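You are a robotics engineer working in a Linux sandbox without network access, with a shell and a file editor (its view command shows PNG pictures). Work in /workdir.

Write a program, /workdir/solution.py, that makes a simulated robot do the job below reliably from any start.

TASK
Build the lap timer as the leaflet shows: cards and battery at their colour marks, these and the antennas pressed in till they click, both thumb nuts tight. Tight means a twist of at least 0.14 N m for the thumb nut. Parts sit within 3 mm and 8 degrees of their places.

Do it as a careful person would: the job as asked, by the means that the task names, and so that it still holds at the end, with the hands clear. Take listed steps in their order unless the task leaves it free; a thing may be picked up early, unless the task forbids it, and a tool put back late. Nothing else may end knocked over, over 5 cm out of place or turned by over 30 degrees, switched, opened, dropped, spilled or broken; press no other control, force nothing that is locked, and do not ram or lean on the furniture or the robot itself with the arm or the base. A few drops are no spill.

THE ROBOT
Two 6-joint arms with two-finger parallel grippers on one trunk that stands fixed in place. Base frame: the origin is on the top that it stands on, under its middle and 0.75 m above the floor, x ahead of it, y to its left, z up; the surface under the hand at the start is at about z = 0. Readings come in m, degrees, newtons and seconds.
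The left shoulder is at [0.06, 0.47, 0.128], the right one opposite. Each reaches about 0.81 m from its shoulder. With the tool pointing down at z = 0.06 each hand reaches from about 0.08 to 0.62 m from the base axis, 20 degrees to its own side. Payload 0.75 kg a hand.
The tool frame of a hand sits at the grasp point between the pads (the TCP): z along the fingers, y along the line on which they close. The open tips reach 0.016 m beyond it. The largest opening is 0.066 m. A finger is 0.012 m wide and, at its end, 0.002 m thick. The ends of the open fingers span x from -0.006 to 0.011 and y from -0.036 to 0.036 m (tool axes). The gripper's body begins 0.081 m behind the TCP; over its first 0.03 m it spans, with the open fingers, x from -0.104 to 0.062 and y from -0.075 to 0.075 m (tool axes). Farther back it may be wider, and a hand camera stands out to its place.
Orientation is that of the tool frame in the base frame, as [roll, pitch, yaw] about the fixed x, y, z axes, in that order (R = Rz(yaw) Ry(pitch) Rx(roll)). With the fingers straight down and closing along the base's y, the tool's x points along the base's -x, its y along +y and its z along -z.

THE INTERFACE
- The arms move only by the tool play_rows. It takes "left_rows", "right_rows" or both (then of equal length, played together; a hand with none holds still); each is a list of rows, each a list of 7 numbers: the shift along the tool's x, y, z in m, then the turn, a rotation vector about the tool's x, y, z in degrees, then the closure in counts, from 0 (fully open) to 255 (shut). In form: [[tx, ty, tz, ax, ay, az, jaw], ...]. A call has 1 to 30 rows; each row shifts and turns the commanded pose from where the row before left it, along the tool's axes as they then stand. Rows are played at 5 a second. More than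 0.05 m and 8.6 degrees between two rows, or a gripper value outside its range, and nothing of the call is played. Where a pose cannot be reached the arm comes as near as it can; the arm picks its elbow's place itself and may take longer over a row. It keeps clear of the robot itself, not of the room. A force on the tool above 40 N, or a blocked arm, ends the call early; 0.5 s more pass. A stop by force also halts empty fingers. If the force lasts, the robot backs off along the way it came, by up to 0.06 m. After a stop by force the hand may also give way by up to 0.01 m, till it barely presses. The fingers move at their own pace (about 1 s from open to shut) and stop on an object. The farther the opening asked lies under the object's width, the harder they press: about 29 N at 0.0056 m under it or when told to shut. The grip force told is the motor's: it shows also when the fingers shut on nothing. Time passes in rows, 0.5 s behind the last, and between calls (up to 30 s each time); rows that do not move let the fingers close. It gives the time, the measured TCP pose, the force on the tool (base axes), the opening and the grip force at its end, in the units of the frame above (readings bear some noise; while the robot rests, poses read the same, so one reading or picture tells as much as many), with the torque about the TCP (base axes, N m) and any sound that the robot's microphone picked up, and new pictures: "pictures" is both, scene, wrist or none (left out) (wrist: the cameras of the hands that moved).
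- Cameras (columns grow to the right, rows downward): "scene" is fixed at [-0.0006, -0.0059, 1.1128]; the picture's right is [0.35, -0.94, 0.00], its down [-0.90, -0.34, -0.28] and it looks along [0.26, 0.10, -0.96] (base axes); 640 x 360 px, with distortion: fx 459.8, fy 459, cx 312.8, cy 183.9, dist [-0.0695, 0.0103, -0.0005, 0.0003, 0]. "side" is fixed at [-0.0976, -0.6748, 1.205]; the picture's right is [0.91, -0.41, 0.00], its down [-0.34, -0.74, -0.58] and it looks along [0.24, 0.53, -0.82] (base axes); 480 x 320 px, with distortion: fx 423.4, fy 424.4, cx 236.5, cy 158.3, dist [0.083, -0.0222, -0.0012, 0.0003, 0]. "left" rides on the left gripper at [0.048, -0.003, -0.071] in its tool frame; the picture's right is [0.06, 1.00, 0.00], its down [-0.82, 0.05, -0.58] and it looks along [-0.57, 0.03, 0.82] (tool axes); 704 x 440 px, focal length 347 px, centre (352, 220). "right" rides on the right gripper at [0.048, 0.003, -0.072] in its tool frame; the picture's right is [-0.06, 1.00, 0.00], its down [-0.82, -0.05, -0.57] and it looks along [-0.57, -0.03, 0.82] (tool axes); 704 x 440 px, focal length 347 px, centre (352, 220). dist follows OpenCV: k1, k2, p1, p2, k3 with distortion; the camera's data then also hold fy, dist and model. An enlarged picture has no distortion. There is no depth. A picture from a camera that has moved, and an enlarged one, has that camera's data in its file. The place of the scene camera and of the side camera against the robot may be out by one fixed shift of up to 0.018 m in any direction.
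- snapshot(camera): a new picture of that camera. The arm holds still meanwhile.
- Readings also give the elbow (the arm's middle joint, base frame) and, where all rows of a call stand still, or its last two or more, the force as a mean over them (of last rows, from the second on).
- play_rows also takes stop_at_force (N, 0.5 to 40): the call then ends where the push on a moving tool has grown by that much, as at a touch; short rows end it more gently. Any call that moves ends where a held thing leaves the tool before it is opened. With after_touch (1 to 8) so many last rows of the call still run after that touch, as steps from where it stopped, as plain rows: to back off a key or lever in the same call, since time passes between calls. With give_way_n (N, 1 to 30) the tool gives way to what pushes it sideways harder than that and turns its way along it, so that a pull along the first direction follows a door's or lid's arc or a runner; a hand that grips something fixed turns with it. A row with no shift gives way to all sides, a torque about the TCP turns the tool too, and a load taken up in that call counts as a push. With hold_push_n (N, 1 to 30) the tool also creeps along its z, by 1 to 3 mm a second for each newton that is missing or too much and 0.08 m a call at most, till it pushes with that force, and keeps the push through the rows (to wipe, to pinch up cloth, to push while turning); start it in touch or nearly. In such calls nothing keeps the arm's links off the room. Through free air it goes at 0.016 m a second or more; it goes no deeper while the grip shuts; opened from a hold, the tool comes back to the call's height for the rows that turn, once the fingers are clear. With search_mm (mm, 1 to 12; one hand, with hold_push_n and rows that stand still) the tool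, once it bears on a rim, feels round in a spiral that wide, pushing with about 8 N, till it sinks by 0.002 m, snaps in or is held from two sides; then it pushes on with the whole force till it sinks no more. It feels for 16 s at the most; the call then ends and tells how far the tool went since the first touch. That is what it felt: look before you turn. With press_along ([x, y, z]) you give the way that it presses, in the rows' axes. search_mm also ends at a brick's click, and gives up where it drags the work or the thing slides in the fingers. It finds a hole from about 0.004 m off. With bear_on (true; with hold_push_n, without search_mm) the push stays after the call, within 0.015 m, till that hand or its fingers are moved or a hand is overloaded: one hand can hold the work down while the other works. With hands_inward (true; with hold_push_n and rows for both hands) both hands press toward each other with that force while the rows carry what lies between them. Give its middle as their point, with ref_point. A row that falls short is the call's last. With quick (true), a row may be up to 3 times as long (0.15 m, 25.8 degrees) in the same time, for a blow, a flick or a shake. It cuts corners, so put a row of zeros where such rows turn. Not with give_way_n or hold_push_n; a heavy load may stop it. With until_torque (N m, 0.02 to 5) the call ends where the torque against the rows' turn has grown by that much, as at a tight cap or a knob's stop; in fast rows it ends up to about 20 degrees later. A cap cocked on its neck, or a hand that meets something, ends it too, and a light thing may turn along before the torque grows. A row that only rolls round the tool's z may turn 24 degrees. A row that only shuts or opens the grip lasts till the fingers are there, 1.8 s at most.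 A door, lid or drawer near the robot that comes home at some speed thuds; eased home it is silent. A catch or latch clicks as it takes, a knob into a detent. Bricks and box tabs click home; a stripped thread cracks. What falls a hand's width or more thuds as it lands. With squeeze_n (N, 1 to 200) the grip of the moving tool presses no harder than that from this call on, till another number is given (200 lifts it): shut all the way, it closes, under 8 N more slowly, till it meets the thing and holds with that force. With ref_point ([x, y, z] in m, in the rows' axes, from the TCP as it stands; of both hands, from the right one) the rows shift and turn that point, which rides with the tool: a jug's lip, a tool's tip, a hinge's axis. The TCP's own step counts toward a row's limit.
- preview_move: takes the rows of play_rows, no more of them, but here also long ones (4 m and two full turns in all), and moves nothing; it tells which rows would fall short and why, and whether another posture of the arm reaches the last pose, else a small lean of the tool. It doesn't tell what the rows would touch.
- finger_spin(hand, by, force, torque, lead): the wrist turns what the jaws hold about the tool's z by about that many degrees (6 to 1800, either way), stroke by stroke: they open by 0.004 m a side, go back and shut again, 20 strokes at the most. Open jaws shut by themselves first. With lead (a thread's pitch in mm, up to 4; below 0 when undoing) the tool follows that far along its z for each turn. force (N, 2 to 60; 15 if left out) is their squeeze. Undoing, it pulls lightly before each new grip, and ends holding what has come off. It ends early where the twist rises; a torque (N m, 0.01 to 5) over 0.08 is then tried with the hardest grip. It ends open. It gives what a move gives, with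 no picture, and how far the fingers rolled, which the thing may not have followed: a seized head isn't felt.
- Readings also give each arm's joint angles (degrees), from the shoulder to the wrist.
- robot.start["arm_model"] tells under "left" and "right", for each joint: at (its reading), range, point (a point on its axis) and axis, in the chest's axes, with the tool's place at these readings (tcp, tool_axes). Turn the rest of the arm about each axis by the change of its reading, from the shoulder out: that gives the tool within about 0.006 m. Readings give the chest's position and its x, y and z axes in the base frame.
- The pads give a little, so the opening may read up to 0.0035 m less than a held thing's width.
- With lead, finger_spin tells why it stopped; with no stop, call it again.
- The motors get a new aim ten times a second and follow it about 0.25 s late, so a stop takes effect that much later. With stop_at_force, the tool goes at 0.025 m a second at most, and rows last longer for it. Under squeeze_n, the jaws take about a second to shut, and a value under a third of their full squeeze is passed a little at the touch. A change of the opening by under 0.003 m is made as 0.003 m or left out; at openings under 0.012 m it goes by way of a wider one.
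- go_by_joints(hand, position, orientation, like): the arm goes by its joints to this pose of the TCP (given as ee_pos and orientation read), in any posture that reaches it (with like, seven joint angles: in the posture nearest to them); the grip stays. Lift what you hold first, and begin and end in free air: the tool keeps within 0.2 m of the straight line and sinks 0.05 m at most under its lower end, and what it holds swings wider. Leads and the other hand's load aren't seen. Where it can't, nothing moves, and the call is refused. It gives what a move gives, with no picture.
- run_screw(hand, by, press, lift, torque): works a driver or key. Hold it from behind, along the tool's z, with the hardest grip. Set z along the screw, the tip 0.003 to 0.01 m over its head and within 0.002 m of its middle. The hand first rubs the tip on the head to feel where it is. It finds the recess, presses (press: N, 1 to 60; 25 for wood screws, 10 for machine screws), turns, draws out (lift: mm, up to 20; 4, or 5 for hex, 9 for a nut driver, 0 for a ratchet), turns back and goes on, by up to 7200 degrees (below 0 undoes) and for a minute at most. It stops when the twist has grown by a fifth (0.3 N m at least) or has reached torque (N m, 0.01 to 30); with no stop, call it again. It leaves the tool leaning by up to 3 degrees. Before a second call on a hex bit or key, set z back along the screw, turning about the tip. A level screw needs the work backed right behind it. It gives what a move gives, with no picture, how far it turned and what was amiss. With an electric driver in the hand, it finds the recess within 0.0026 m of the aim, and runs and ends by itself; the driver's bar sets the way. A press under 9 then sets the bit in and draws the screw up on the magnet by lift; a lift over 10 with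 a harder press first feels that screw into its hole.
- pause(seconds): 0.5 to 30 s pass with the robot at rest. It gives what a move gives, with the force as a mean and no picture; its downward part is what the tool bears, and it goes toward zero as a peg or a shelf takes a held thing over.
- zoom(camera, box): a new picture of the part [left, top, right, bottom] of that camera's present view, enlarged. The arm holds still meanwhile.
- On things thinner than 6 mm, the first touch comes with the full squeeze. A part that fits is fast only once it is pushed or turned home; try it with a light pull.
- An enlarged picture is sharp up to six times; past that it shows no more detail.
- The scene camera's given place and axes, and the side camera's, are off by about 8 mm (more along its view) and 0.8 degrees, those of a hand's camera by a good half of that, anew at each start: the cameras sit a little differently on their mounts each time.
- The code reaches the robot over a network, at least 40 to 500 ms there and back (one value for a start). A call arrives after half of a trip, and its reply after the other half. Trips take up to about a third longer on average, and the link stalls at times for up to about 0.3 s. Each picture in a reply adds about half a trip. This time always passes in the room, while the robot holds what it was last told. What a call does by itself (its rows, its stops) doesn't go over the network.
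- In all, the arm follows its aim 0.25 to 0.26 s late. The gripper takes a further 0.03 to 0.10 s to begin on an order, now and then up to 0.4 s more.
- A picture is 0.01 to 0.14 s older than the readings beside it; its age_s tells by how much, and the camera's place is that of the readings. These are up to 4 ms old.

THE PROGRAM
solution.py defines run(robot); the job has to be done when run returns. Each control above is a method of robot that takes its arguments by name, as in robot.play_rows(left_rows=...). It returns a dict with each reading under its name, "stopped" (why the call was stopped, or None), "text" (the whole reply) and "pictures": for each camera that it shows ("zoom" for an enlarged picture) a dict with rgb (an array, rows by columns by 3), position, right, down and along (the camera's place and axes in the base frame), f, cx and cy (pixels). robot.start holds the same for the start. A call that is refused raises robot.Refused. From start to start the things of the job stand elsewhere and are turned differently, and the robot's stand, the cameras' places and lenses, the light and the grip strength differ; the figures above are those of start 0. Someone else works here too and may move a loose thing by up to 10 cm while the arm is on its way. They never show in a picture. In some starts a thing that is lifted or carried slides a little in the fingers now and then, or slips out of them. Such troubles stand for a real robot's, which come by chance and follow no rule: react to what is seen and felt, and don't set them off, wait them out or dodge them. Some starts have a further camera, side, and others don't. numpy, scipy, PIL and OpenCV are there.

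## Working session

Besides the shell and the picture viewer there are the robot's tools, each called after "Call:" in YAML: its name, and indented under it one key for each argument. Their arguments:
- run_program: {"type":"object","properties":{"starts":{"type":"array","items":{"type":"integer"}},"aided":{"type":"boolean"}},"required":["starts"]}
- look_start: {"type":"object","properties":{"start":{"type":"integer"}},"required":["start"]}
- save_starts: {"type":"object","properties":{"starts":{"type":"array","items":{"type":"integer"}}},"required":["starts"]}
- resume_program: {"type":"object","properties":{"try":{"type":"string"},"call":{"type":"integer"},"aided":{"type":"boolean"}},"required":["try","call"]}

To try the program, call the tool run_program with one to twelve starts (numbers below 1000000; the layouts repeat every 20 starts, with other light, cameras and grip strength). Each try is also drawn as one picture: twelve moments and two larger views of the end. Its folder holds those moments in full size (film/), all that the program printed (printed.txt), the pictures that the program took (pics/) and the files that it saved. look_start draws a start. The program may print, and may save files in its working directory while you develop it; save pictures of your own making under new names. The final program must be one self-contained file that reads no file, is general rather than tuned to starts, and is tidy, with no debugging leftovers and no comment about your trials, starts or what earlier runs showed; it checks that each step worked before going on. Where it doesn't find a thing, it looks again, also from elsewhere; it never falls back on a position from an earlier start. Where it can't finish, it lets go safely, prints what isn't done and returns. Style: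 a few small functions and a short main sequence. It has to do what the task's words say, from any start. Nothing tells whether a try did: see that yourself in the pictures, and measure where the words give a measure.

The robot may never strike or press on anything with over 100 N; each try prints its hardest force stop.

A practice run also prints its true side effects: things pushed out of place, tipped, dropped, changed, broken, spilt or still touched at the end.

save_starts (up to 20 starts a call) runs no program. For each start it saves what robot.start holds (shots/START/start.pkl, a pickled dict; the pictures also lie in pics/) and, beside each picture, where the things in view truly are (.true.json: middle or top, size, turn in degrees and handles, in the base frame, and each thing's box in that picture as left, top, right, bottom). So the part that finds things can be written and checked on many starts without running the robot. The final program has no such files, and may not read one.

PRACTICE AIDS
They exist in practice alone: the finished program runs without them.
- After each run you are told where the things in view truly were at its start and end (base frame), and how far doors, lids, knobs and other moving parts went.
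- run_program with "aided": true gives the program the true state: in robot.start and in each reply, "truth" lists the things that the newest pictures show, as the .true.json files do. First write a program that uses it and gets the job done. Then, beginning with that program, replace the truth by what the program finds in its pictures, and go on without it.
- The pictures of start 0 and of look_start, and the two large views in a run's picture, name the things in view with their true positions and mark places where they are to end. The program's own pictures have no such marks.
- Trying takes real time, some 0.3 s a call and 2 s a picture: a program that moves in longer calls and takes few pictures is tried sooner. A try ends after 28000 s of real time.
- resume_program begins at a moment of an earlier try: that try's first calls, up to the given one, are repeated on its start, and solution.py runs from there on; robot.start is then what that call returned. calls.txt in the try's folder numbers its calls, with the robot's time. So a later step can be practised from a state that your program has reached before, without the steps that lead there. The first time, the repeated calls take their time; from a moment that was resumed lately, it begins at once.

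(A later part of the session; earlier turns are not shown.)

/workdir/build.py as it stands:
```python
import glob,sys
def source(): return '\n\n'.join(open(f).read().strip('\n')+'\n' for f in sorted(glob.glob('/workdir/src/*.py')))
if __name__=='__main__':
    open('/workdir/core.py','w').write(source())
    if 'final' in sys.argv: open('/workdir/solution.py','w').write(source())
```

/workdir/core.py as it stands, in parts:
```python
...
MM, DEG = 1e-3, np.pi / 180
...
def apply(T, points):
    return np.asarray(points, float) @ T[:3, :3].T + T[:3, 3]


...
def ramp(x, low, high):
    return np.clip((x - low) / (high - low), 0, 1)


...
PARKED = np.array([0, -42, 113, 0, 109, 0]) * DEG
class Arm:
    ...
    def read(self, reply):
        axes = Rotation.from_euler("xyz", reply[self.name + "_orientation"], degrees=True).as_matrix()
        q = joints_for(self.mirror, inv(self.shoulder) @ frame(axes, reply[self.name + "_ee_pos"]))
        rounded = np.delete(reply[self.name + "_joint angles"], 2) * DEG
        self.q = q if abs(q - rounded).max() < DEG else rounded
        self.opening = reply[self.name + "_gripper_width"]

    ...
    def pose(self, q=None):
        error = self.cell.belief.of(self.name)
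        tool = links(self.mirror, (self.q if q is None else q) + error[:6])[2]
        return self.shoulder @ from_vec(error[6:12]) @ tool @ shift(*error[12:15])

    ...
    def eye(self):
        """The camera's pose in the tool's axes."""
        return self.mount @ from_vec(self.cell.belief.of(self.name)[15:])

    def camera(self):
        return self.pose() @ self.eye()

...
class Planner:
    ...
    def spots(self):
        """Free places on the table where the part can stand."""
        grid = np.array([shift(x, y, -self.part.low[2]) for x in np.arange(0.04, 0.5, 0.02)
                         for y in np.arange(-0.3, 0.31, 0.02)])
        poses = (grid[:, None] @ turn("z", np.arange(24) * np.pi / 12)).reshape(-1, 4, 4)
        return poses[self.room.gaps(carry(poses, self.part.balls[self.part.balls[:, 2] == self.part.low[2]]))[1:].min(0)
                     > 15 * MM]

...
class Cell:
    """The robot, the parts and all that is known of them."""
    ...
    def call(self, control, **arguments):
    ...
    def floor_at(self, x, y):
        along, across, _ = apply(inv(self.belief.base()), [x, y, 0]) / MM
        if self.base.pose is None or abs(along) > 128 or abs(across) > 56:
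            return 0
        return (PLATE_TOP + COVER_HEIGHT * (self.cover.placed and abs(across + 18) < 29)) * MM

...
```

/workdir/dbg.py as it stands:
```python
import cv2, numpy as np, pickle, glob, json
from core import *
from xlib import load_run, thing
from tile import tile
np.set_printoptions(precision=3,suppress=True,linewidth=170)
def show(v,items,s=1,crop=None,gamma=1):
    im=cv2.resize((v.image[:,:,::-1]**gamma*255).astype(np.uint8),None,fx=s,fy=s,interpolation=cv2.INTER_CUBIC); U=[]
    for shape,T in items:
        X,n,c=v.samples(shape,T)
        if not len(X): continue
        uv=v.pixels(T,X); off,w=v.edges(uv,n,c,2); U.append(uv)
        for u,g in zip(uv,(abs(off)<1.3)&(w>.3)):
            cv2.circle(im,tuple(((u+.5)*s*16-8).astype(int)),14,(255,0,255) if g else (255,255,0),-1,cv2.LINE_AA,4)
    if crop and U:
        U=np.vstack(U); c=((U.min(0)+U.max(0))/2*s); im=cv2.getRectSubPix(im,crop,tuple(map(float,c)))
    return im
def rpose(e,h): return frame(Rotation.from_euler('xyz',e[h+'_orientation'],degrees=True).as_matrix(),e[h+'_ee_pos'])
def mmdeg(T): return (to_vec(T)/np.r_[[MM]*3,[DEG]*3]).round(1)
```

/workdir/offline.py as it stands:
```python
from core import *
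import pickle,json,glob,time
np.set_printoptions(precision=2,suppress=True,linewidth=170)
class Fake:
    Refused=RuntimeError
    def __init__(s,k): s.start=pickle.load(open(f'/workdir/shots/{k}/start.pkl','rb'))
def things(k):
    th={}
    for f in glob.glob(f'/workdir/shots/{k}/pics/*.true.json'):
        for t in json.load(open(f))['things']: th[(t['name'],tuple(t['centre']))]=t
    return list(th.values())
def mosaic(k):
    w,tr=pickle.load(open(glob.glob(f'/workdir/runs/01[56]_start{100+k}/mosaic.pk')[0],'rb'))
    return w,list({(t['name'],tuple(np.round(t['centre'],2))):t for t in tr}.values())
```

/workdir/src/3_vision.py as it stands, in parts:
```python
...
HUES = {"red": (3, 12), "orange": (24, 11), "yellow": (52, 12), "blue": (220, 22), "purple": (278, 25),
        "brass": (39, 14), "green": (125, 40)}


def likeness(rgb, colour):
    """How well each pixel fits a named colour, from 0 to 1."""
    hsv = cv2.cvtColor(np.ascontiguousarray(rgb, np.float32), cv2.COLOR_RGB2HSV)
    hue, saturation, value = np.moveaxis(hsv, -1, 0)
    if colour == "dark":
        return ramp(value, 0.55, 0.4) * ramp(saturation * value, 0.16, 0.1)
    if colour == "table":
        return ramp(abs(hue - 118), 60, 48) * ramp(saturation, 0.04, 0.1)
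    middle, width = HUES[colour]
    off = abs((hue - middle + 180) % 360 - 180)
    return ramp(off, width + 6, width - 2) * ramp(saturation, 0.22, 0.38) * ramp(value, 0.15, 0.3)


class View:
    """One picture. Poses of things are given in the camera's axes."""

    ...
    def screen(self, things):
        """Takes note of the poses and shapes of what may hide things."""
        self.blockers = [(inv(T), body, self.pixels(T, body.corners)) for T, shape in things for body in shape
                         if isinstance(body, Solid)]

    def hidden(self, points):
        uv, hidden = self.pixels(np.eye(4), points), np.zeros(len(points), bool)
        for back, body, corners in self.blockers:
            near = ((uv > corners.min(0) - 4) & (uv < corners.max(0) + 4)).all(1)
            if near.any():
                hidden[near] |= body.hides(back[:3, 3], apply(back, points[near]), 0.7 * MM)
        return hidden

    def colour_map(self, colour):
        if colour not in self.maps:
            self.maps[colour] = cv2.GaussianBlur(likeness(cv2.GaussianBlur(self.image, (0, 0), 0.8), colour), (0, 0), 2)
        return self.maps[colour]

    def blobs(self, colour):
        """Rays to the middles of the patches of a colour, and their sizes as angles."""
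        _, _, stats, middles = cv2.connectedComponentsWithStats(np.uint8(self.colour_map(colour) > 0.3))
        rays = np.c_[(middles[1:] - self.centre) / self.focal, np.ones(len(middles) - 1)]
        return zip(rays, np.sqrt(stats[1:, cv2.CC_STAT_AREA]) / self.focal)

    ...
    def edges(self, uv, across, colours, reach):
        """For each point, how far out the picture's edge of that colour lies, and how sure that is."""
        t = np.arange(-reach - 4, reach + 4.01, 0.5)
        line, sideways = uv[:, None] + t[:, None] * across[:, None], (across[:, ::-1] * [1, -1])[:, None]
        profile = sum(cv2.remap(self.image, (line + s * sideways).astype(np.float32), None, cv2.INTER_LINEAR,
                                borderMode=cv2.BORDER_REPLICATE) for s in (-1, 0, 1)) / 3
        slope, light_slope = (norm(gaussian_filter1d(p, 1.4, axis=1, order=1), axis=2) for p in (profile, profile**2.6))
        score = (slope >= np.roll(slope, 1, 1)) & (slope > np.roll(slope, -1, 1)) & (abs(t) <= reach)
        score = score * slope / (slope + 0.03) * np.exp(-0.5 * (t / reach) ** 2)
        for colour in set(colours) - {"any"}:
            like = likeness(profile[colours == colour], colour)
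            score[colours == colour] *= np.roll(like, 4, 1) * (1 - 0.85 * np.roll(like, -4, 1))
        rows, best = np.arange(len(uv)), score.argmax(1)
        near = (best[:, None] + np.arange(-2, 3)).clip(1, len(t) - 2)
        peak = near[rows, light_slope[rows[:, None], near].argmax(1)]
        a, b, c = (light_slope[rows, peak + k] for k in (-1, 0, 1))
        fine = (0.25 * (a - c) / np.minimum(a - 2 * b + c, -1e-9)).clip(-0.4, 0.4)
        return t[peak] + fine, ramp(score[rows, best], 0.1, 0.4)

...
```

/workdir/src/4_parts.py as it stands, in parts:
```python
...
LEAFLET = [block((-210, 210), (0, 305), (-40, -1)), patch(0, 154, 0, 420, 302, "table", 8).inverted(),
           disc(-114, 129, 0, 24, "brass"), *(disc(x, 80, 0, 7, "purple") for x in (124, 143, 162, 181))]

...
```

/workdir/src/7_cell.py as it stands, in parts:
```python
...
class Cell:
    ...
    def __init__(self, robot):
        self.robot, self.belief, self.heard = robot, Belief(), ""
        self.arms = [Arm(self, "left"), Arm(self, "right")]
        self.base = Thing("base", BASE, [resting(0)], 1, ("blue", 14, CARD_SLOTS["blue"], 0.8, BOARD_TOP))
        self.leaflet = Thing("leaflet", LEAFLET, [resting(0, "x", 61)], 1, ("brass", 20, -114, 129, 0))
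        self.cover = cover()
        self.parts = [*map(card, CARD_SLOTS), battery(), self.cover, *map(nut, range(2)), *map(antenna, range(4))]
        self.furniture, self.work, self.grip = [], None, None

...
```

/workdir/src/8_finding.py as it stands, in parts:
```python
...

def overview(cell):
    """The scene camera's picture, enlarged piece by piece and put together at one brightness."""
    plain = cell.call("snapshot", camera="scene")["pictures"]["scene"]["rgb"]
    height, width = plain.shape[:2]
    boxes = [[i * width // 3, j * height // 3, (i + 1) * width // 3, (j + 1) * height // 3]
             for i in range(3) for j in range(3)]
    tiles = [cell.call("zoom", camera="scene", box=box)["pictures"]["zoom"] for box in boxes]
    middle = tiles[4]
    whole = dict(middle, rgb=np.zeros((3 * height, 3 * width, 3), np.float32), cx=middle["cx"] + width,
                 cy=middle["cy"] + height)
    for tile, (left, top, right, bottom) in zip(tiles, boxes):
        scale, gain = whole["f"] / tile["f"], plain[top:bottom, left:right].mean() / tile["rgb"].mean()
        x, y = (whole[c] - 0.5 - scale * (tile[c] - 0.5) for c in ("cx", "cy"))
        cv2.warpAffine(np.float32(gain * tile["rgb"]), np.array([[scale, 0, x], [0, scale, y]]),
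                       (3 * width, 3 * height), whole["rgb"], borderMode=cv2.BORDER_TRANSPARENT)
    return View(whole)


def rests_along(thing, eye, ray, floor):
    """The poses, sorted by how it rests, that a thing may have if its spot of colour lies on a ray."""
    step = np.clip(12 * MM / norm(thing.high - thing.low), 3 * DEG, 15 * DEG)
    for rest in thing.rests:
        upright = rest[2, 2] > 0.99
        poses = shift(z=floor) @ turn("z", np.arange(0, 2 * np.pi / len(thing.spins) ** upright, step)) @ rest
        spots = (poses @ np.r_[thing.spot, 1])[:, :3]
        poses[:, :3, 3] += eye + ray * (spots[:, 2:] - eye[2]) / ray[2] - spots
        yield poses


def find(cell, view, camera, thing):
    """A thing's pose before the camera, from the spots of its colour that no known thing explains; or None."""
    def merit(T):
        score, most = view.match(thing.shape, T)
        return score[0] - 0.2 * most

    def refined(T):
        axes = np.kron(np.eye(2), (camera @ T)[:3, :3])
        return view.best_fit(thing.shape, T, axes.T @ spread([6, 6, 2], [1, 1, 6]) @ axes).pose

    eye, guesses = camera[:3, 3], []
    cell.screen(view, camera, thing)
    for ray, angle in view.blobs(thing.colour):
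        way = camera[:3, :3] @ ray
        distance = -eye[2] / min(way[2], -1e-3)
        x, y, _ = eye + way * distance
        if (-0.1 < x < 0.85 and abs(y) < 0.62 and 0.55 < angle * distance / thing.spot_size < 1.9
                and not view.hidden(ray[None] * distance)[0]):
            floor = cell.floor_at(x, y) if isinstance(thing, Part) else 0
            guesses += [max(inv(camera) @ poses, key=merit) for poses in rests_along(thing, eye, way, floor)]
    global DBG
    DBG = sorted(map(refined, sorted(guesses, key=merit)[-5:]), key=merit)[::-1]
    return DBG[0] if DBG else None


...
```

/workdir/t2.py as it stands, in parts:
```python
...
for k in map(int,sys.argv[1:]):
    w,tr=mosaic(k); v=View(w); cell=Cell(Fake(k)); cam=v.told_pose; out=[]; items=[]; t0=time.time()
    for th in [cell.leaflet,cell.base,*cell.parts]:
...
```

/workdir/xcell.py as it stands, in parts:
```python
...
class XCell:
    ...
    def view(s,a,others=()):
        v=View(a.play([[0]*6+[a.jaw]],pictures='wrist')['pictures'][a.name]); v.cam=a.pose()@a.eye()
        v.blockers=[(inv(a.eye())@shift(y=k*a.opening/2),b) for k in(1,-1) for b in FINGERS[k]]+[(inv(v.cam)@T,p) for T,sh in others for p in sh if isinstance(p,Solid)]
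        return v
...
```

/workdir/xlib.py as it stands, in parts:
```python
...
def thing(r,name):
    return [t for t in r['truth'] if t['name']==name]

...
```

View /workdir/v/a.png

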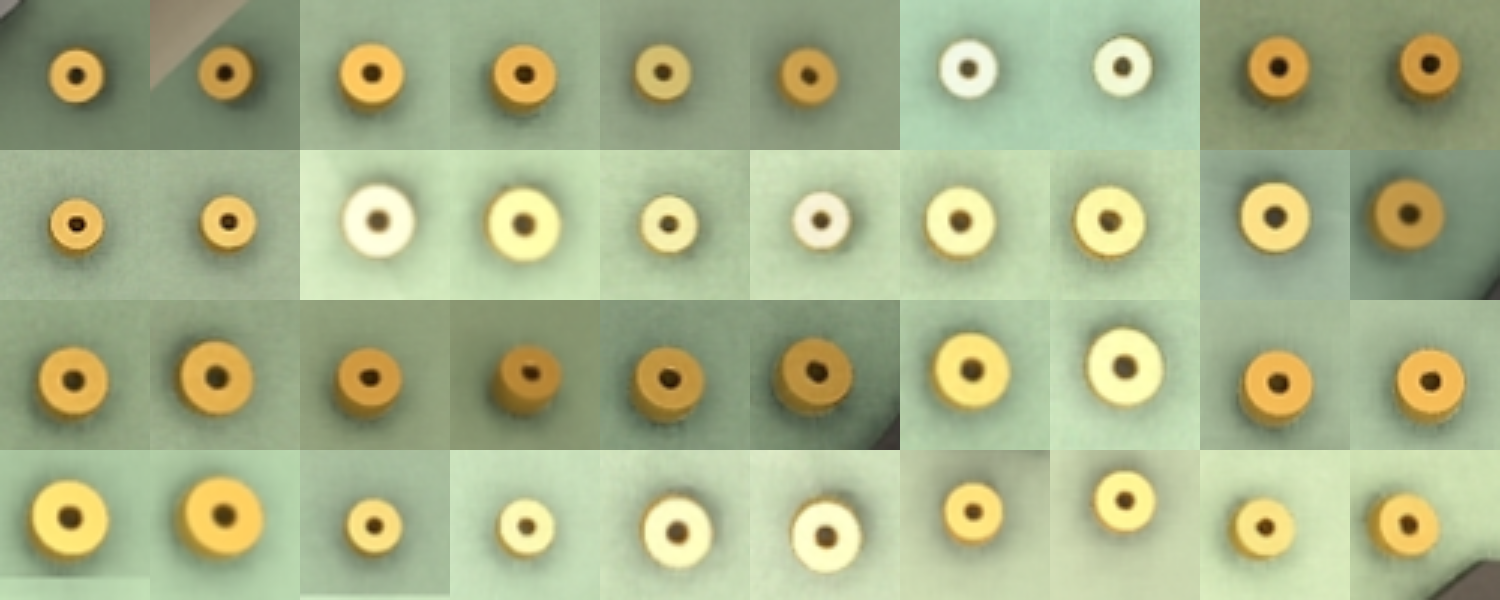

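```bash
cd /workdir && python3 - <<'E'
p='src/3_vision.py'; s=open(p).read()
s=s.replace('''def likeness(rgb, colour):
    """How well each pixel fits a named colour, from 0 to 1."""''','''def likeness(rgb, colour, glare=True):
    """How well each pixel fits a named colour, from 0 to 1. Brass may glare white."""''')
s=s.replace('''    off = abs((hue - middle + 180) % 360 - 180)
    return ramp(off, width + 6, width - 2) * ramp(saturation, 0.22, 0.38) * ramp(value, 0.15, 0.3)
''','''    off = abs((hue - middle + 180) % 360 - 180)
    like = ramp(off, width + 6, width - 2) * ramp(saturation, 0.22, 0.38) * ramp(value, 0.15, 0.3)
    if glare and colour == "brass":
        return np.maximum(like, ramp(value, 0.78, 0.86) * np.maximum(ramp(hue, 70, 62), ramp(saturation, 0.17, 0.13)))
    return like
''')
s=s.replace('''            like = likeness(profile[colours == colour], colour)
            score[colours == colour] *= np.roll(like, 4, 1) * (1 - 0.85 * np.roll(like, -4, 1))
''','''            inside, outside = (likeness(profile[colours == colour], colour, glare) for glare in (True, False))
            score[colours == colour] *= np.roll(inside, 4, 1) * (1 - 0.85 * np.roll(outside, -4, 1))
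''')
s=s.replace('''    def blobs(self, colour):
        """Rays to the middles of the patches of a colour, and their sizes as angles."""
        _, _, stats, middles = cv2.connectedComponentsWithStats(np.uint8(self.colour_map(colour) > 0.3))
''','''    def spots(self, colour, angle):
        """Rays to the middles of the spots of a colour, and their sizes as angles; angle is the size looked for."""
        blurred = cv2.GaussianBlur(self.colour_map(colour), (0, 0), angle * self.focal / 11)
        _, _, stats, middles = cv2.connectedComponentsWithStats(np.uint8(blurred > 0.27))
''')
open(p,'w').write(s)
p='src/8_finding.py'; s=open(p).read()
a=s.index('def overview'); b=s.index('def rests_along')
s=s[:a]+'''def levelled(rgb):
    """A picture with its brightness bent so that the table has a middle tone."""
    value, table = rgb.max(2) / 255, likeness(rgb / 255, "table") > 0.5
    power = np.clip(np.log(0.62) / np.log(0.99 * np.median(value[table])), 0.7, 1.8) if table.mean() > 0.03 else 1
    return np.float32(rgb * np.maximum(value, 0.02)[..., None] ** (power - 1))


def overview(cell):
    """The scene camera's picture, enlarged piece by piece and put together."""
    height, width = cell.robot.start["pictures"]["scene"]["rgb"].shape[:2]
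    boxes = [[i * width // 3, j * height // 3, (i + 1) * width // 3, (j + 1) * height // 3]
             for i in range(3) for j in range(3)]
    tiles = [cell.call("zoom", camera="scene", box=box)["pictures"]["zoom"] for box in boxes]
    middle = tiles[4]
    whole = dict(middle, rgb=np.zeros((3 * height, 3 * width, 3), np.float32), cx=middle["cx"] + width,
                 cy=middle["cy"] + height)
    for tile in tiles:
        scale = whole["f"] / tile["f"]
        x, y = (whole[c] - 0.5 - scale * (tile[c] - 0.5) for c in ("cx", "cy"))
        cv2.warpAffine(levelled(tile["rgb"]), np.array([[scale, 0, x], [0, scale, y]]), (3 * width, 3 * height),
                       whole["rgb"], borderMode=cv2.BORDER_TRANSPARENT)
    return View(whole)


'''+s[b:]
a=s.index('    for ray, angle in view.blobs'); b=s.index('    global DBG')
s=s[:a]+'''    for ray, angle in view.spots(thing.colour, thing.spot_size / eye[2]):
        way = camera[:3, :3] @ ray
        distance = (apply(thing.rests[0], thing.spot) - eye)[2] / min(way[2], -1e-3)
        x, y, _ = eye + way * distance
        if (-0.1 < x < 0.85 and abs(y) < 0.62 and 0.55 < angle * distance / thing.spot_size < 1.9
                and not view.hidden(ray[None] * (distance + 5 * MM))[0]):
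            floor = cell.floor_at(x, y) if isinstance(thing, Part) else 0
            guesses += [max(inv(camera) @ poses, key=merit) for poses in rests_along(thing, eye, way, floor)]
'''+s[b:]
open(p,'w').write(s)
s=open('offline.py').read()
s=s[:s.index('def mosaic')]+'''class Tiles:
    Refused=RuntimeError
    def __init__(s,d,k):
        s.start=pickle.load(open(f'/workdir/shots/{k}/start.pkl','rb')); s.files=sorted(glob.glob(d+'/pics/*zoom*.png'))
    def zoom(s,**kw):
        f=s.files.pop(0); return dict(pictures=dict(zoom=dict(json.load(open(f[:-4]+'.json')),rgb=cv2.imread(f)[:,:,::-1].copy())))
def mosaic(k):
    d=glob.glob(f'/workdir/runs/01[56]_start{100+k}')[0]
    w,tr=pickle.load(open(d+'/mosaic.pk','rb'))
    return overview(Cell(Tiles(d,k))),list({(t['name'],tuple(np.round(t['centre'],2))):t for t in tr}.values())
'''
open('offline.py','w').write(s)
E
ls runs/015_start100/pics | head -5; sed -i 's/w,tr=mosaic(k); v=View(w)/v,tr=mosaic(k)/' t2.py; python3 build.py; export OMP_NUM_THREADS=1; python3 t2.py 0 1 2 3 4 5 6 7 8 9 > /tmp/a & python3 t2.py 10 11 12 13 14 15 16 17 18 19 > /tmp/b; wait; cat /tmp/a /tmp/b
```

```text
000_left.json
000_left.png
000_right.json
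000_right.png
000_scene.json
0 9s le_!536mm 0/0.00[0/0.00]|ba 133/0.49[-13/0.17]|re 13/0.72[11/0.59]|ye 14/0.68[11/0.36]|bl!240mm 4/0.42[2/0.29]|or 15/0.73[5/0.45]|ba_ 30/0.60[21/0.49]|co 105/0.60[57/0.42]|th 13/0.83|th_!269mm 7/0.57[7/0.54]|an 17/0.69|an 15/0.68|an 13/0.68|an 12/0.65[9/0.73]
1 9s le_!534mm 0/0.00[0/0.00]|ba 188/0.60[-24/0.15]|re!225mm 12/0.53[8/0.42]|ye!308mm 3/0.28[0/0.20]|bl!254mm -1/0.18[-1/0.17]|or!548mm 12/0.53[1/0.25]|ba!543mm 17/0.47[13/0.35]|co 115/0.66[-33/0.06]|th 14/0.76|th_!128mm 6/0.47[5/0.41]|an 27/0.74|an 23/0.72|antenna 3:NONE|antenna 4:NONE
2 8s le_!406mm 3/0.27[0/0.00]|ba 101/0.57[4/0.21]|re 10/0.71[6/0.38]|ye!450mm 5/0.35[2/0.28]|bl 13/0.72[2/0.28]|or!426mm 8/0.45[3/0.29]|ba!536mm 8/0.35[6/0.27]|co 75/0.55[-32/0.01]|th 13/0.80|th!239mm 5/0.42[5/0.44]|an 20/0.70|an 20/0.70|an 19/0.69|antenna 4:NONE
3 8s le_!96mm 0/0.00[0/0.00]|ba 147/0.49[-27/0.15]|re 18/0.46[5/0.44]|ye 20/0.49[13/0.40]|bl 21/0.63[13/0.38]|or 19/0.48[14/0.41]|ba_ 21/0.48[17/0.51]|co 79/0.63[-22/0.10]|th 10/0.66|th 4/0.37[3/0.35]|an 15/0.63|an 15/0.58|an 10/0.64|antenna 4:NONE
4 11s le_!496mm 0/0.30[0/0.00]|ba 170/0.57[3/0.21]|re 17/0.72[8/0.56]|ye 13/0.58[8/0.46]|bl 16/0.70[6/0.61]|or 16/0.68[7/0.42]|ba!448mm 9/0.34[6/0.30]|co!236mm -20/0.08[-26/0.10]|th!173mm 9/0.61|th_!219mm 8/0.55[7/0.51]|an 23/0.72|an 20/0.69|an 19/0.69|an 13/0.70[9/0.78]
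5 11s le_!576mm 0/0.00[0/0.00]|ba 184/0.56[-6/0.19]|re 17/0.74[6/0.40]|ye 16/0.73[5/0.35]|bl 16/0.72[1/0.24]|or 17/0.76[9/0.50]|ba!653mm 11/0.40[7/0.29]|co 104/0.59[-22/0.12]|th 13/0.80|th 12/0.79[12/0.78]|an 22/0.71|an 22/0.71|an 21/0.72|an 21/0.71[10/0.46]
6 10s le_!299mm 0/0.00[0/0.00]|ba 168/0.55[-8/0.18]|re 18/0.64[14/0.56]|ye 22/0.49[3/0.24]|bl 16/0.60[9/0.32]|or 22/0.49[11/0.45]|ba_ 32/0.54[26/0.58]|co 106/0.63[-24/0.05]|th 14/0.71|th 14/0.72[8/0.51]|an 23/0.70|an 12/0.78|antenna 3:NONE|antenna 4:NONE
7 9s le_!396mm 7/0.26[3/0.24]|ba -49/0.05|re!177mm 19/0.48[5/0.35]|ye!110mm 17/0.45[8/0.32]|bl!211mm 17/0.46[11/0.42]|or!142mm 16/0.44[7/0.31]|ba!593mm 5/0.29[4/0.38]|co!207mm 95/0.58[-31/0.08]|th!204mm 11/0.73|th!202mm 10/0.66[8/0.59]|an!118mm 14/0.67|an!85mm 14/0.65|an!159mm 13/0.66|an!203mm 13/0.64[9/0.37]
8 10s le_!316mm 0/0.00[0/0.00]|ba 151/0.50[-25/0.15]|re 24/0.51[8/0.41]|ye 24/0.51[12/0.36]|bl 22/0.49[17/0.42]|or 24/0.51[12/0.35]|ba_ 34/0.60[26/0.47]|co 111/0.63[-17/0.13]|th 14/0.72|th 13/0.70[12/0.67]|an 23/0.70|an!8mm 8/0.79|antenna 3:NONE|antenna 4:NONE
9 8s le_!342mm 14/0.56[0/0.00]|base:NONE|re!138mm 7/0.62[4/0.30]|ye!369mm 4/0.28[2/0.27]|blue card:NONE|or!464mm 11/0.46[-2/0.17]|ba!493mm 13/0.38[10/0.30]|co!29mm 121/0.66[-22/0.06]|th!32mm 15/0.79|th!35mm 15/0.74[13/0.67]|an!11mm 28/0.72|an!10mm 28/0.69|an!13mm 27/0.72|an!35mm 24/0.67[12/0.43]
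10 11s le_!371mm 0/0.00[0/0.00]|ba 207/0.60[-8/0.18]|re 19/0.68[7/0.38]|ye 18/0.64[6/0.36]|bl 18/0.65[6/0.35]|or 20/0.69[12/0.49]|ba_ 29/0.52[21/0.42]|co 116/0.64[-31/0.07]|th_!153mm 7/0.48|th_!187mm 7/0.48[4/0.36]|an 30/0.73|an 29/0.72|an 28/0.74|an 12/0.80[5/0.79]
11 9s le_!779mm 0/0.00[0/0.00]|ba 182/0.56[-13/0.17]|re 21/0.74[7/0.38]|ye 18/0.65[3/0.28]|bl 19/0.71[2/0.23]|or 19/0.69[2/0.26]|ba_ 31/0.55[21/0.43]|co 112/0.62[-16/0.14]|th 15/0.77|th_ 15/0.78[14/0.78]|an 28/0.73|antenna 2:NONE|antenna 3:NONE|antenna 4:NONE
12 11s le_!294mm 1/0.41[0/0.00]|ba 149/0.63[-65/0.04]|re 19/0.67[15/0.57]|ye!8mm 19/0.64[4/0.32]|bl 19/0.66[1/0.22]|or!7mm 20/0.69[12/0.51]|ba_ 30/0.51[22/0.51]|co!9mm 121/0.66[-29/0.08]|th 15/0.73|th_ 15/0.76[15/0.73]|an 31/0.74|an 30/0.74|an 27/0.68|an 26/0.68[16/0.53]
13 8s le_!421mm 11/0.46[0/0.00]|base:NONE|re!203mm 7/0.64[6/0.34]|ye!474mm 4/0.30[3/0.25]|blue card:NONE|or!516mm 10/0.45[-0/0.20]|ba!500mm 12/0.37[8/0.31]|co!14mm 59/0.63[-32/0.08]|th!11mm 13/0.65|th_!265mm 5/0.56[4/0.52]|an!11mm 24/0.71|an!10mm 24/0.69|an!11mm 23/0.71|an!12mm 22/0.70[9/0.35]
14 10s le_!555mm 0/0.00[0/0.00]|ba 157/0.51[-18/0.17]|re!163mm 13/0.44[6/0.34]|ye!412mm 1/0.21[1/0.21]|bl!327mm 0/0.21[-0/0.20]|or!533mm 12/0.49[0/0.20]|ba!390mm 14/0.39[10/0.31]|co 122/0.66[-26/0.10]|th 15/0.76|th_!106mm 6/0.44[5/0.41]|an 30/0.75|an 29/0.73|an 28/0.73|an 28/0.74[16/0.51]
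15 9s le_!430mm 0/0.00[0/0.00]|ba 183/0.56[-14/0.17]|re 17/0.59[9/0.41]|ye 28/0.54[10/0.32]|bl 15/0.54[13/0.36]|or 25/0.51[10/0.43]|ba_ 29/0.50[21/0.40]|co 125/0.67[-15/0.10]|th 16/0.72|th_!134mm 9/0.52[4/0.45]|antenna 1:NONE|antenna 2:NONE|antenna 3:NONE|antenna 4:NONE
16 10s le_!415mm 10/0.41[9/0.40]|ba 47/0.54[-80/0.04]|re 17/0.75[5/0.37]|ye 18/0.80[5/0.37]|bl 12/0.72[4/0.39]|or 17/0.78[9/0.48]|ba!652mm 11/0.40[6/0.28]|co 69/0.54[-17/0.09]|th 12/0.80|th 12/0.73[11/0.72]|an 17/0.62|an 16/0.62|an 16/0.61|antenna 4:NONE
17 10s le_!376mm 0/0.00[0/0.00]|ba 148/0.49[-16/0.17]|re 14/0.58[7/0.38]|ye!7mm 17/0.43[12/0.37]|bl 12/0.54[6/0.38]|or 21/0.48[10/0.45]|ba!522mm 15/0.41[13/0.39]|co 97/0.60[-3/0.19]|th 14/0.75|th 14/0.75[12/0.66]|an 25/0.70|an 13/0.82|antenna 3:NONE|antenna 4:NONE
18 10s le_!373mm 0/0.00[0/0.00]|ba 172/0.54[-31/0.14]|re 15/0.63[8/0.53]|ye 16/0.43[4/0.31]|bl 13/0.58[4/0.25]|or 17/0.68[9/0.46]|ba_ 16/0.40[10/0.37]|co 107/0.60[-24/0.11]|th!8mm 14/0.82|th 14/0.82[11/0.69]|an 19/0.69|an!11mm 7/0.80|antenna 3:NONE|antenna 4:NONE
19 10s le_!181mm 1/0.23[0/0.00]|ba 114/0.42[-4/0.19]|re 17/0.73[11/0.53]|ye 13/0.59[2/0.25]|bl 15/0.67[2/0.25]|or 18/0.75[2/0.27]|ba_ 30/0.56[23/0.48]|co 60/0.59[-34/0.07]|th 15/0.78|th_!365mm 4/0.39[4/0.38]|an 25/0.70|an 24/0.70|antenna 3:NONE|antenna 4:NONE
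```

```bash
cd /workdir && sed -i 's/"brass": (39, 14), "green"/"brass": (39, 14), "tan": (37, 12), "green"/' src/3_vision.py && sed -i 's/disc(-114, 129, 0, 24, "brass")/disc(-114, 129, 0, 24, "tan")/' src/4_parts.py && sed -i 's/("brass", 20, -114/("tan", 20, -114/' src/7_cell.py && python3 build.py && cat > t3.py <<'E'
from offline import *
v,tr=mosaic(11); cell=Cell(Fake(11)); cam=v.told_pose; th=cell.parts[-1]
print([(a.name,a.pose()[:3,3]) for a in cell.arms])
cell.screen(v,cam,th)
for ray,a in v.spots('purple',.019/cam[2,3]):
    way=cam[:3,:3]@ray; d=(.071-cam[2,3])/way[2]; print(cam[:3,3]+way*d,a*d,v.hidden(ray[None]*d))
E
python3 t3.py
```

```text
[('left', array([0.34, 0.1 , 0.25])), ('right', array([ 0.31, -0.18,  0.27]))]
[ 0.63 -0.03  0.07] 0.004450699509011789 [False]
[ 0.43 -0.33  0.07] 0.01983275004545599 [ True]
[ 0.43 -0.28  0.07] 0.01968809895456271 [False]
[ 0.43 -0.23  0.07] 0.019605133479744276 [ True]
[ 0.43 -0.18  0.07] 0.019501829424277358 [ True]
[0.52 0.71 0.07] 0.009087934426213787 [False]
[0.26 0.79 0.07] 0.013719396809626505 [False]
[0.23 0.79 0.07] 0.015531282246330833 [False]
```

```bash
cd /workdir && cat >> offline.py <<'E'
def parked(k):
    cell=Cell(Fake(k))
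    for a in cell.arms: a.q=PARKED
    return cell
E
sed -i 's/cell=Cell(Fake(k))/cell=parked(k)/' t2.py; export OMP_NUM_THREADS=1; python3 t2.py 0 1 2 3 4 5 6 7 8 9 > /tmp/a & python3 t2.py 10 11 12 13 14 15 16 17 18 19 > /tmp/b; wait; cat /tmp/a /tmp/b
```

```text
0 9s le_ 115/0.65[0/0.00]|ba 149/0.49[-81/0.04]|re 14/0.71[11/0.59]|ye 14/0.68[2/0.31]|bl 14/0.70[5/0.27]|or 15/0.73[10/0.35]|ba_ 30/0.60[21/0.49]|co 105/0.60[57/0.42]|th 13/0.83|th 13/0.80[11/0.74]|an 17/0.69|an 15/0.68|an 14/0.67|an 13/0.68[8/0.45]
1 11s le_ 73/0.53[0/0.00]|ba 202/0.60[-24/0.15]|re 18/0.68[12/0.53]|ye 18/0.65[3/0.28]|bl 17/0.67[-1/0.18]|or 19/0.70[0/0.20]|ba_ 27/0.53[20/0.50]|co 121/0.66[-35/0.05]|th 15/0.78|th 14/0.76[14/0.74]|an 28/0.75|an 28/0.72|an 27/0.74|an 27/0.74[10/0.46]
2 10s le_ 48/0.39[3/0.27]|ba 178/0.55[-22/0.16]|re 16/0.73[7/0.44]|ye 14/0.67[5/0.35]|bl 15/0.71[1/0.22]|or 16/0.73[2/0.27]|ba_ 30/0.57[23/0.51]|co 93/0.55[-42/0.02]|th 13/0.80|th 13/0.80[11/0.73]|an 20/0.70|an 20/0.70|an 19/0.69|an 19/0.69[10/0.41]
3 9s le_!96mm 0/0.00[0/0.00]|ba 147/0.49[-27/0.15]|re 18/0.46[5/0.44]|ye 20/0.49[13/0.40]|bl 21/0.63[13/0.38]|or 19/0.48[14/0.41]|ba_ 21/0.48[17/0.51]|co 113/0.63[-15/0.14]|th 10/0.66|th 4/0.37[3/0.35]|an 16/0.63|an 15/0.67|an 15/0.69|an 15/0.58[8/0.37]
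4 12s le_ 61/0.44[0/0.00]|ba 185/0.56[-6/0.19]|re 17/0.72[9/0.58]|ye 13/0.58[8/0.46]|bl 16/0.70[6/0.39]|or 16/0.68[8/0.45]|ba_ 24/0.48[12/0.34]|co!43mm -13/0.15[-28/0.09]|th 15/0.81|th 15/0.81[13/0.75]|an 24/0.72|an 23/0.72|an 20/0.69|an 19/0.69[11/0.46]
5 10s le_ 74/0.52[0/0.00]|ba 184/0.56[-6/0.19]|re 17/0.74[3/0.30]|ye 16/0.73[5/0.35]|bl 16/0.72[1/0.24]|or 17/0.76[3/0.31]|ba_ 24/0.50[15/0.38]|co 104/0.59[-22/0.12]|th 13/0.80|th 12/0.79[12/0.78]|an 22/0.71|an 22/0.71|an 21/0.72|an 21/0.71[10/0.50]
6 10s le_ 74/0.51[0/0.00]|ba 180/0.55[-9/0.18]|re 18/0.64[14/0.56]|ye 22/0.49[3/0.24]|bl 16/0.60[9/0.32]|or 22/0.49[4/0.26]|ba_ 32/0.54[26/0.58]|co 114/0.63[-25/0.11]|th 14/0.71|th 14/0.72[8/0.51]|an 30/0.70|an 29/0.73|an 27/0.71|an 26/0.71[9/0.36]
7 10s le_ 80/0.51[6/0.25]|ba 176/0.54[-25/0.15]|re 19/0.48[11/0.57]|ye 16/0.44[4/0.32]|bl 19/0.48[13/0.39]|or 16/0.44[7/0.31]|ba_ 23/0.50[18/0.46]|co 102/0.59[-24/0.11]|th 11/0.73|th 10/0.66[8/0.59]|an 14/0.67|an 14/0.65|an 13/0.66|an 13/0.64[9/0.37]
8 10s le_ 53/0.41[0/0.00]|ba 151/0.50[-25/0.15]|re 24/0.51[8/0.41]|ye 24/0.51[12/0.36]|bl 22/0.49[17/0.42]|or 24/0.51[12/0.35]|ba_ 34/0.60[26/0.47]|co 115/0.63[-11/0.16]|th 14/0.72|th 13/0.70[12/0.67]|an 25/0.70|an 25/0.71|an 24/0.68|an 23/0.70[8/0.32]
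9 11s le_ 74/0.58[14/0.56]|ba 203/0.60[-28/0.15]|re 20/0.70[8/0.42]|ye 19/0.67[4/0.28]|bl 19/0.70[2/0.24]|or 20/0.70[4/0.29]|ba_ 33/0.54[23/0.45]|co 121/0.66[-30/0.09]|th 15/0.79|th 15/0.74[13/0.67]|an 28/0.72|an 28/0.69|an 27/0.72|an 24/0.67[12/0.43]
10 12s le_ 77/0.50[0/0.00]|ba 207/0.60[-8/0.18]|re 19/0.68[7/0.38]|ye 18/0.64[6/0.36]|bl 18/0.65[6/0.35]|or 20/0.69[6/0.40]|ba_ 29/0.52[21/0.42]|co 116/0.64[-30/0.07]|th 17/0.79|th 16/0.78[14/0.70]|an 30/0.73|an 29/0.72|an 28/0.74|an 26/0.70[12/0.46]
11 11s le_ 60/0.49[0/0.26]|ba 182/0.56[-13/0.17]|re 21/0.74[4/0.31]|ye 18/0.65[3/0.28]|bl 19/0.71[2/0.23]|or 19/0.69[2/0.26]|ba_ 31/0.55[21/0.43]|co 112/0.62[-15/0.14]|th 15/0.77|th_ 15/0.78[14/0.78]|an 28/0.71|an 28/0.73|an 27/0.73|an 27/0.72[11/0.37]
12 11s le_ 59/0.43[1/0.41]|ba 215/0.62[-3/0.19]|re 19/0.67[15/0.57]|ye!8mm 19/0.64[4/0.29]|bl 19/0.66[4/0.29]|or!7mm 20/0.69[4/0.29]|ba_ 30/0.51[22/0.51]|co!9mm 121/0.66[-29/0.08]|th 15/0.73|th_ 15/0.76[15/0.73]|an 31/0.74|an 30/0.74|an 27/0.68|an 26/0.68[16/0.53]
13 10s le_ 67/0.46[0/0.00]|ba 160/0.51[-21/0.16]|re 17/0.60[11/0.47]|ye 24/0.50[7/0.37]|bl 15/0.57[12/0.35]|or 24/0.50[6/0.35]|ba_ 23/0.45[15/0.35]|co 110/0.62[-32/0.08]|th 16/0.74|th 13/0.65[11/0.59]|an 24/0.71|an 24/0.69|an 23/0.71|an 22/0.70[9/0.35]
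14 11s le_ 98/0.69[0/0.00]|ba 157/0.51[-18/0.17]|re 17/0.61[13/0.44]|ye 18/0.63[1/0.21]|bl 17/0.62[6/0.28]|or 19/0.66[4/0.25]|ba_ 27/0.48[18/0.39]|co 122/0.66[-29/0.07]|th 16/0.78|th 15/0.76[15/0.76]|an 30/0.75|an 29/0.73|an 28/0.73|an 28/0.74[16/0.51]
15 10s le_ 74/0.57[0/0.00]|ba 183/0.56[-14/0.17]|re 17/0.59[9/0.41]|ye 28/0.54[10/0.32]|bl 15/0.54[13/0.36]|or 25/0.51[7/0.29]|ba_ 29/0.50[21/0.40]|co 125/0.67[-11/0.16]|th_ 17/0.73|th 16/0.72[14/0.66]|an 30/0.68|an 30/0.70|an 29/0.69|an 25/0.62[12/0.42]
16 11s le_ 61/0.44[0/0.00]|ba 136/0.47[-16/0.17]|re 17/0.75[7/0.51]|ye 18/0.80[5/0.37]|bl 12/0.72[2/0.28]|or 17/0.78[2/0.27]|ba_ 19/0.47[17/0.51]|co 91/0.55[-22/0.11]|th 12/0.80|th 12/0.73[11/0.72]|an 17/0.63|an 17/0.62|an 16/0.62|an 16/0.61[13/0.49]
17 10s le_ 49/0.39[0/0.00]|ba 148/0.49[-24/0.15]|re 14/0.58[6/0.39]|ye!7mm 17/0.43[12/0.37]|bl 12/0.54[6/0.38]|or 21/0.48[7/0.40]|ba 13/0.39[10/0.32]|co 107/0.60[-3/0.19]|th 14/0.75|th 14/0.75[12/0.66]|an 27/0.72|an 27/0.71|an 26/0.72|an 25/0.70[14/0.40]
18 11s le_ 30/0.32[0/0.00]|ba 172/0.54[-31/0.14]|re 15/0.63[8/0.53]|ye 16/0.43[4/0.31]|bl 13/0.58[4/0.25]|or 17/0.68[1/0.24]|ba_ 16/0.40[7/0.32]|co 107/0.60[-24/0.11]|th!8mm 14/0.82|th 14/0.82[11/0.69]|an!10mm 22/0.69|an!9mm 19/0.66|an!8mm 19/0.67|an 19/0.69[9/0.36]
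19 11s le_ 52/0.40[2/0.25]|ba 114/0.42[-4/0.19]|re 17/0.73[11/0.53]|ye 13/0.59[5/0.34]|bl 15/0.67[2/0.25]|or 18/0.75[2/0.27]|ba_ 30/0.56[23/0.48]|co 101/0.58[-34/0.07]|th 15/0.78|th 14/0.77[12/0.73]|an 25/0.70|an 24/0.70|an 24/0.70|an 22/0.70[11/0.38]
```

```bash
cd /workdir && python3 - <<'E'
import cv2
a=cv2.imread('v/f3.jpg'); b=cv2.imread('v/f4.jpg')
cv2.imwrite('v/a.png',cv2.hconcat([cv2.resize(a,None,fx=.5,fy=.5,interpolation=cv2.INTER_AREA),b[540:1080,400:1100]]))
E
```

```text
(no output)
```

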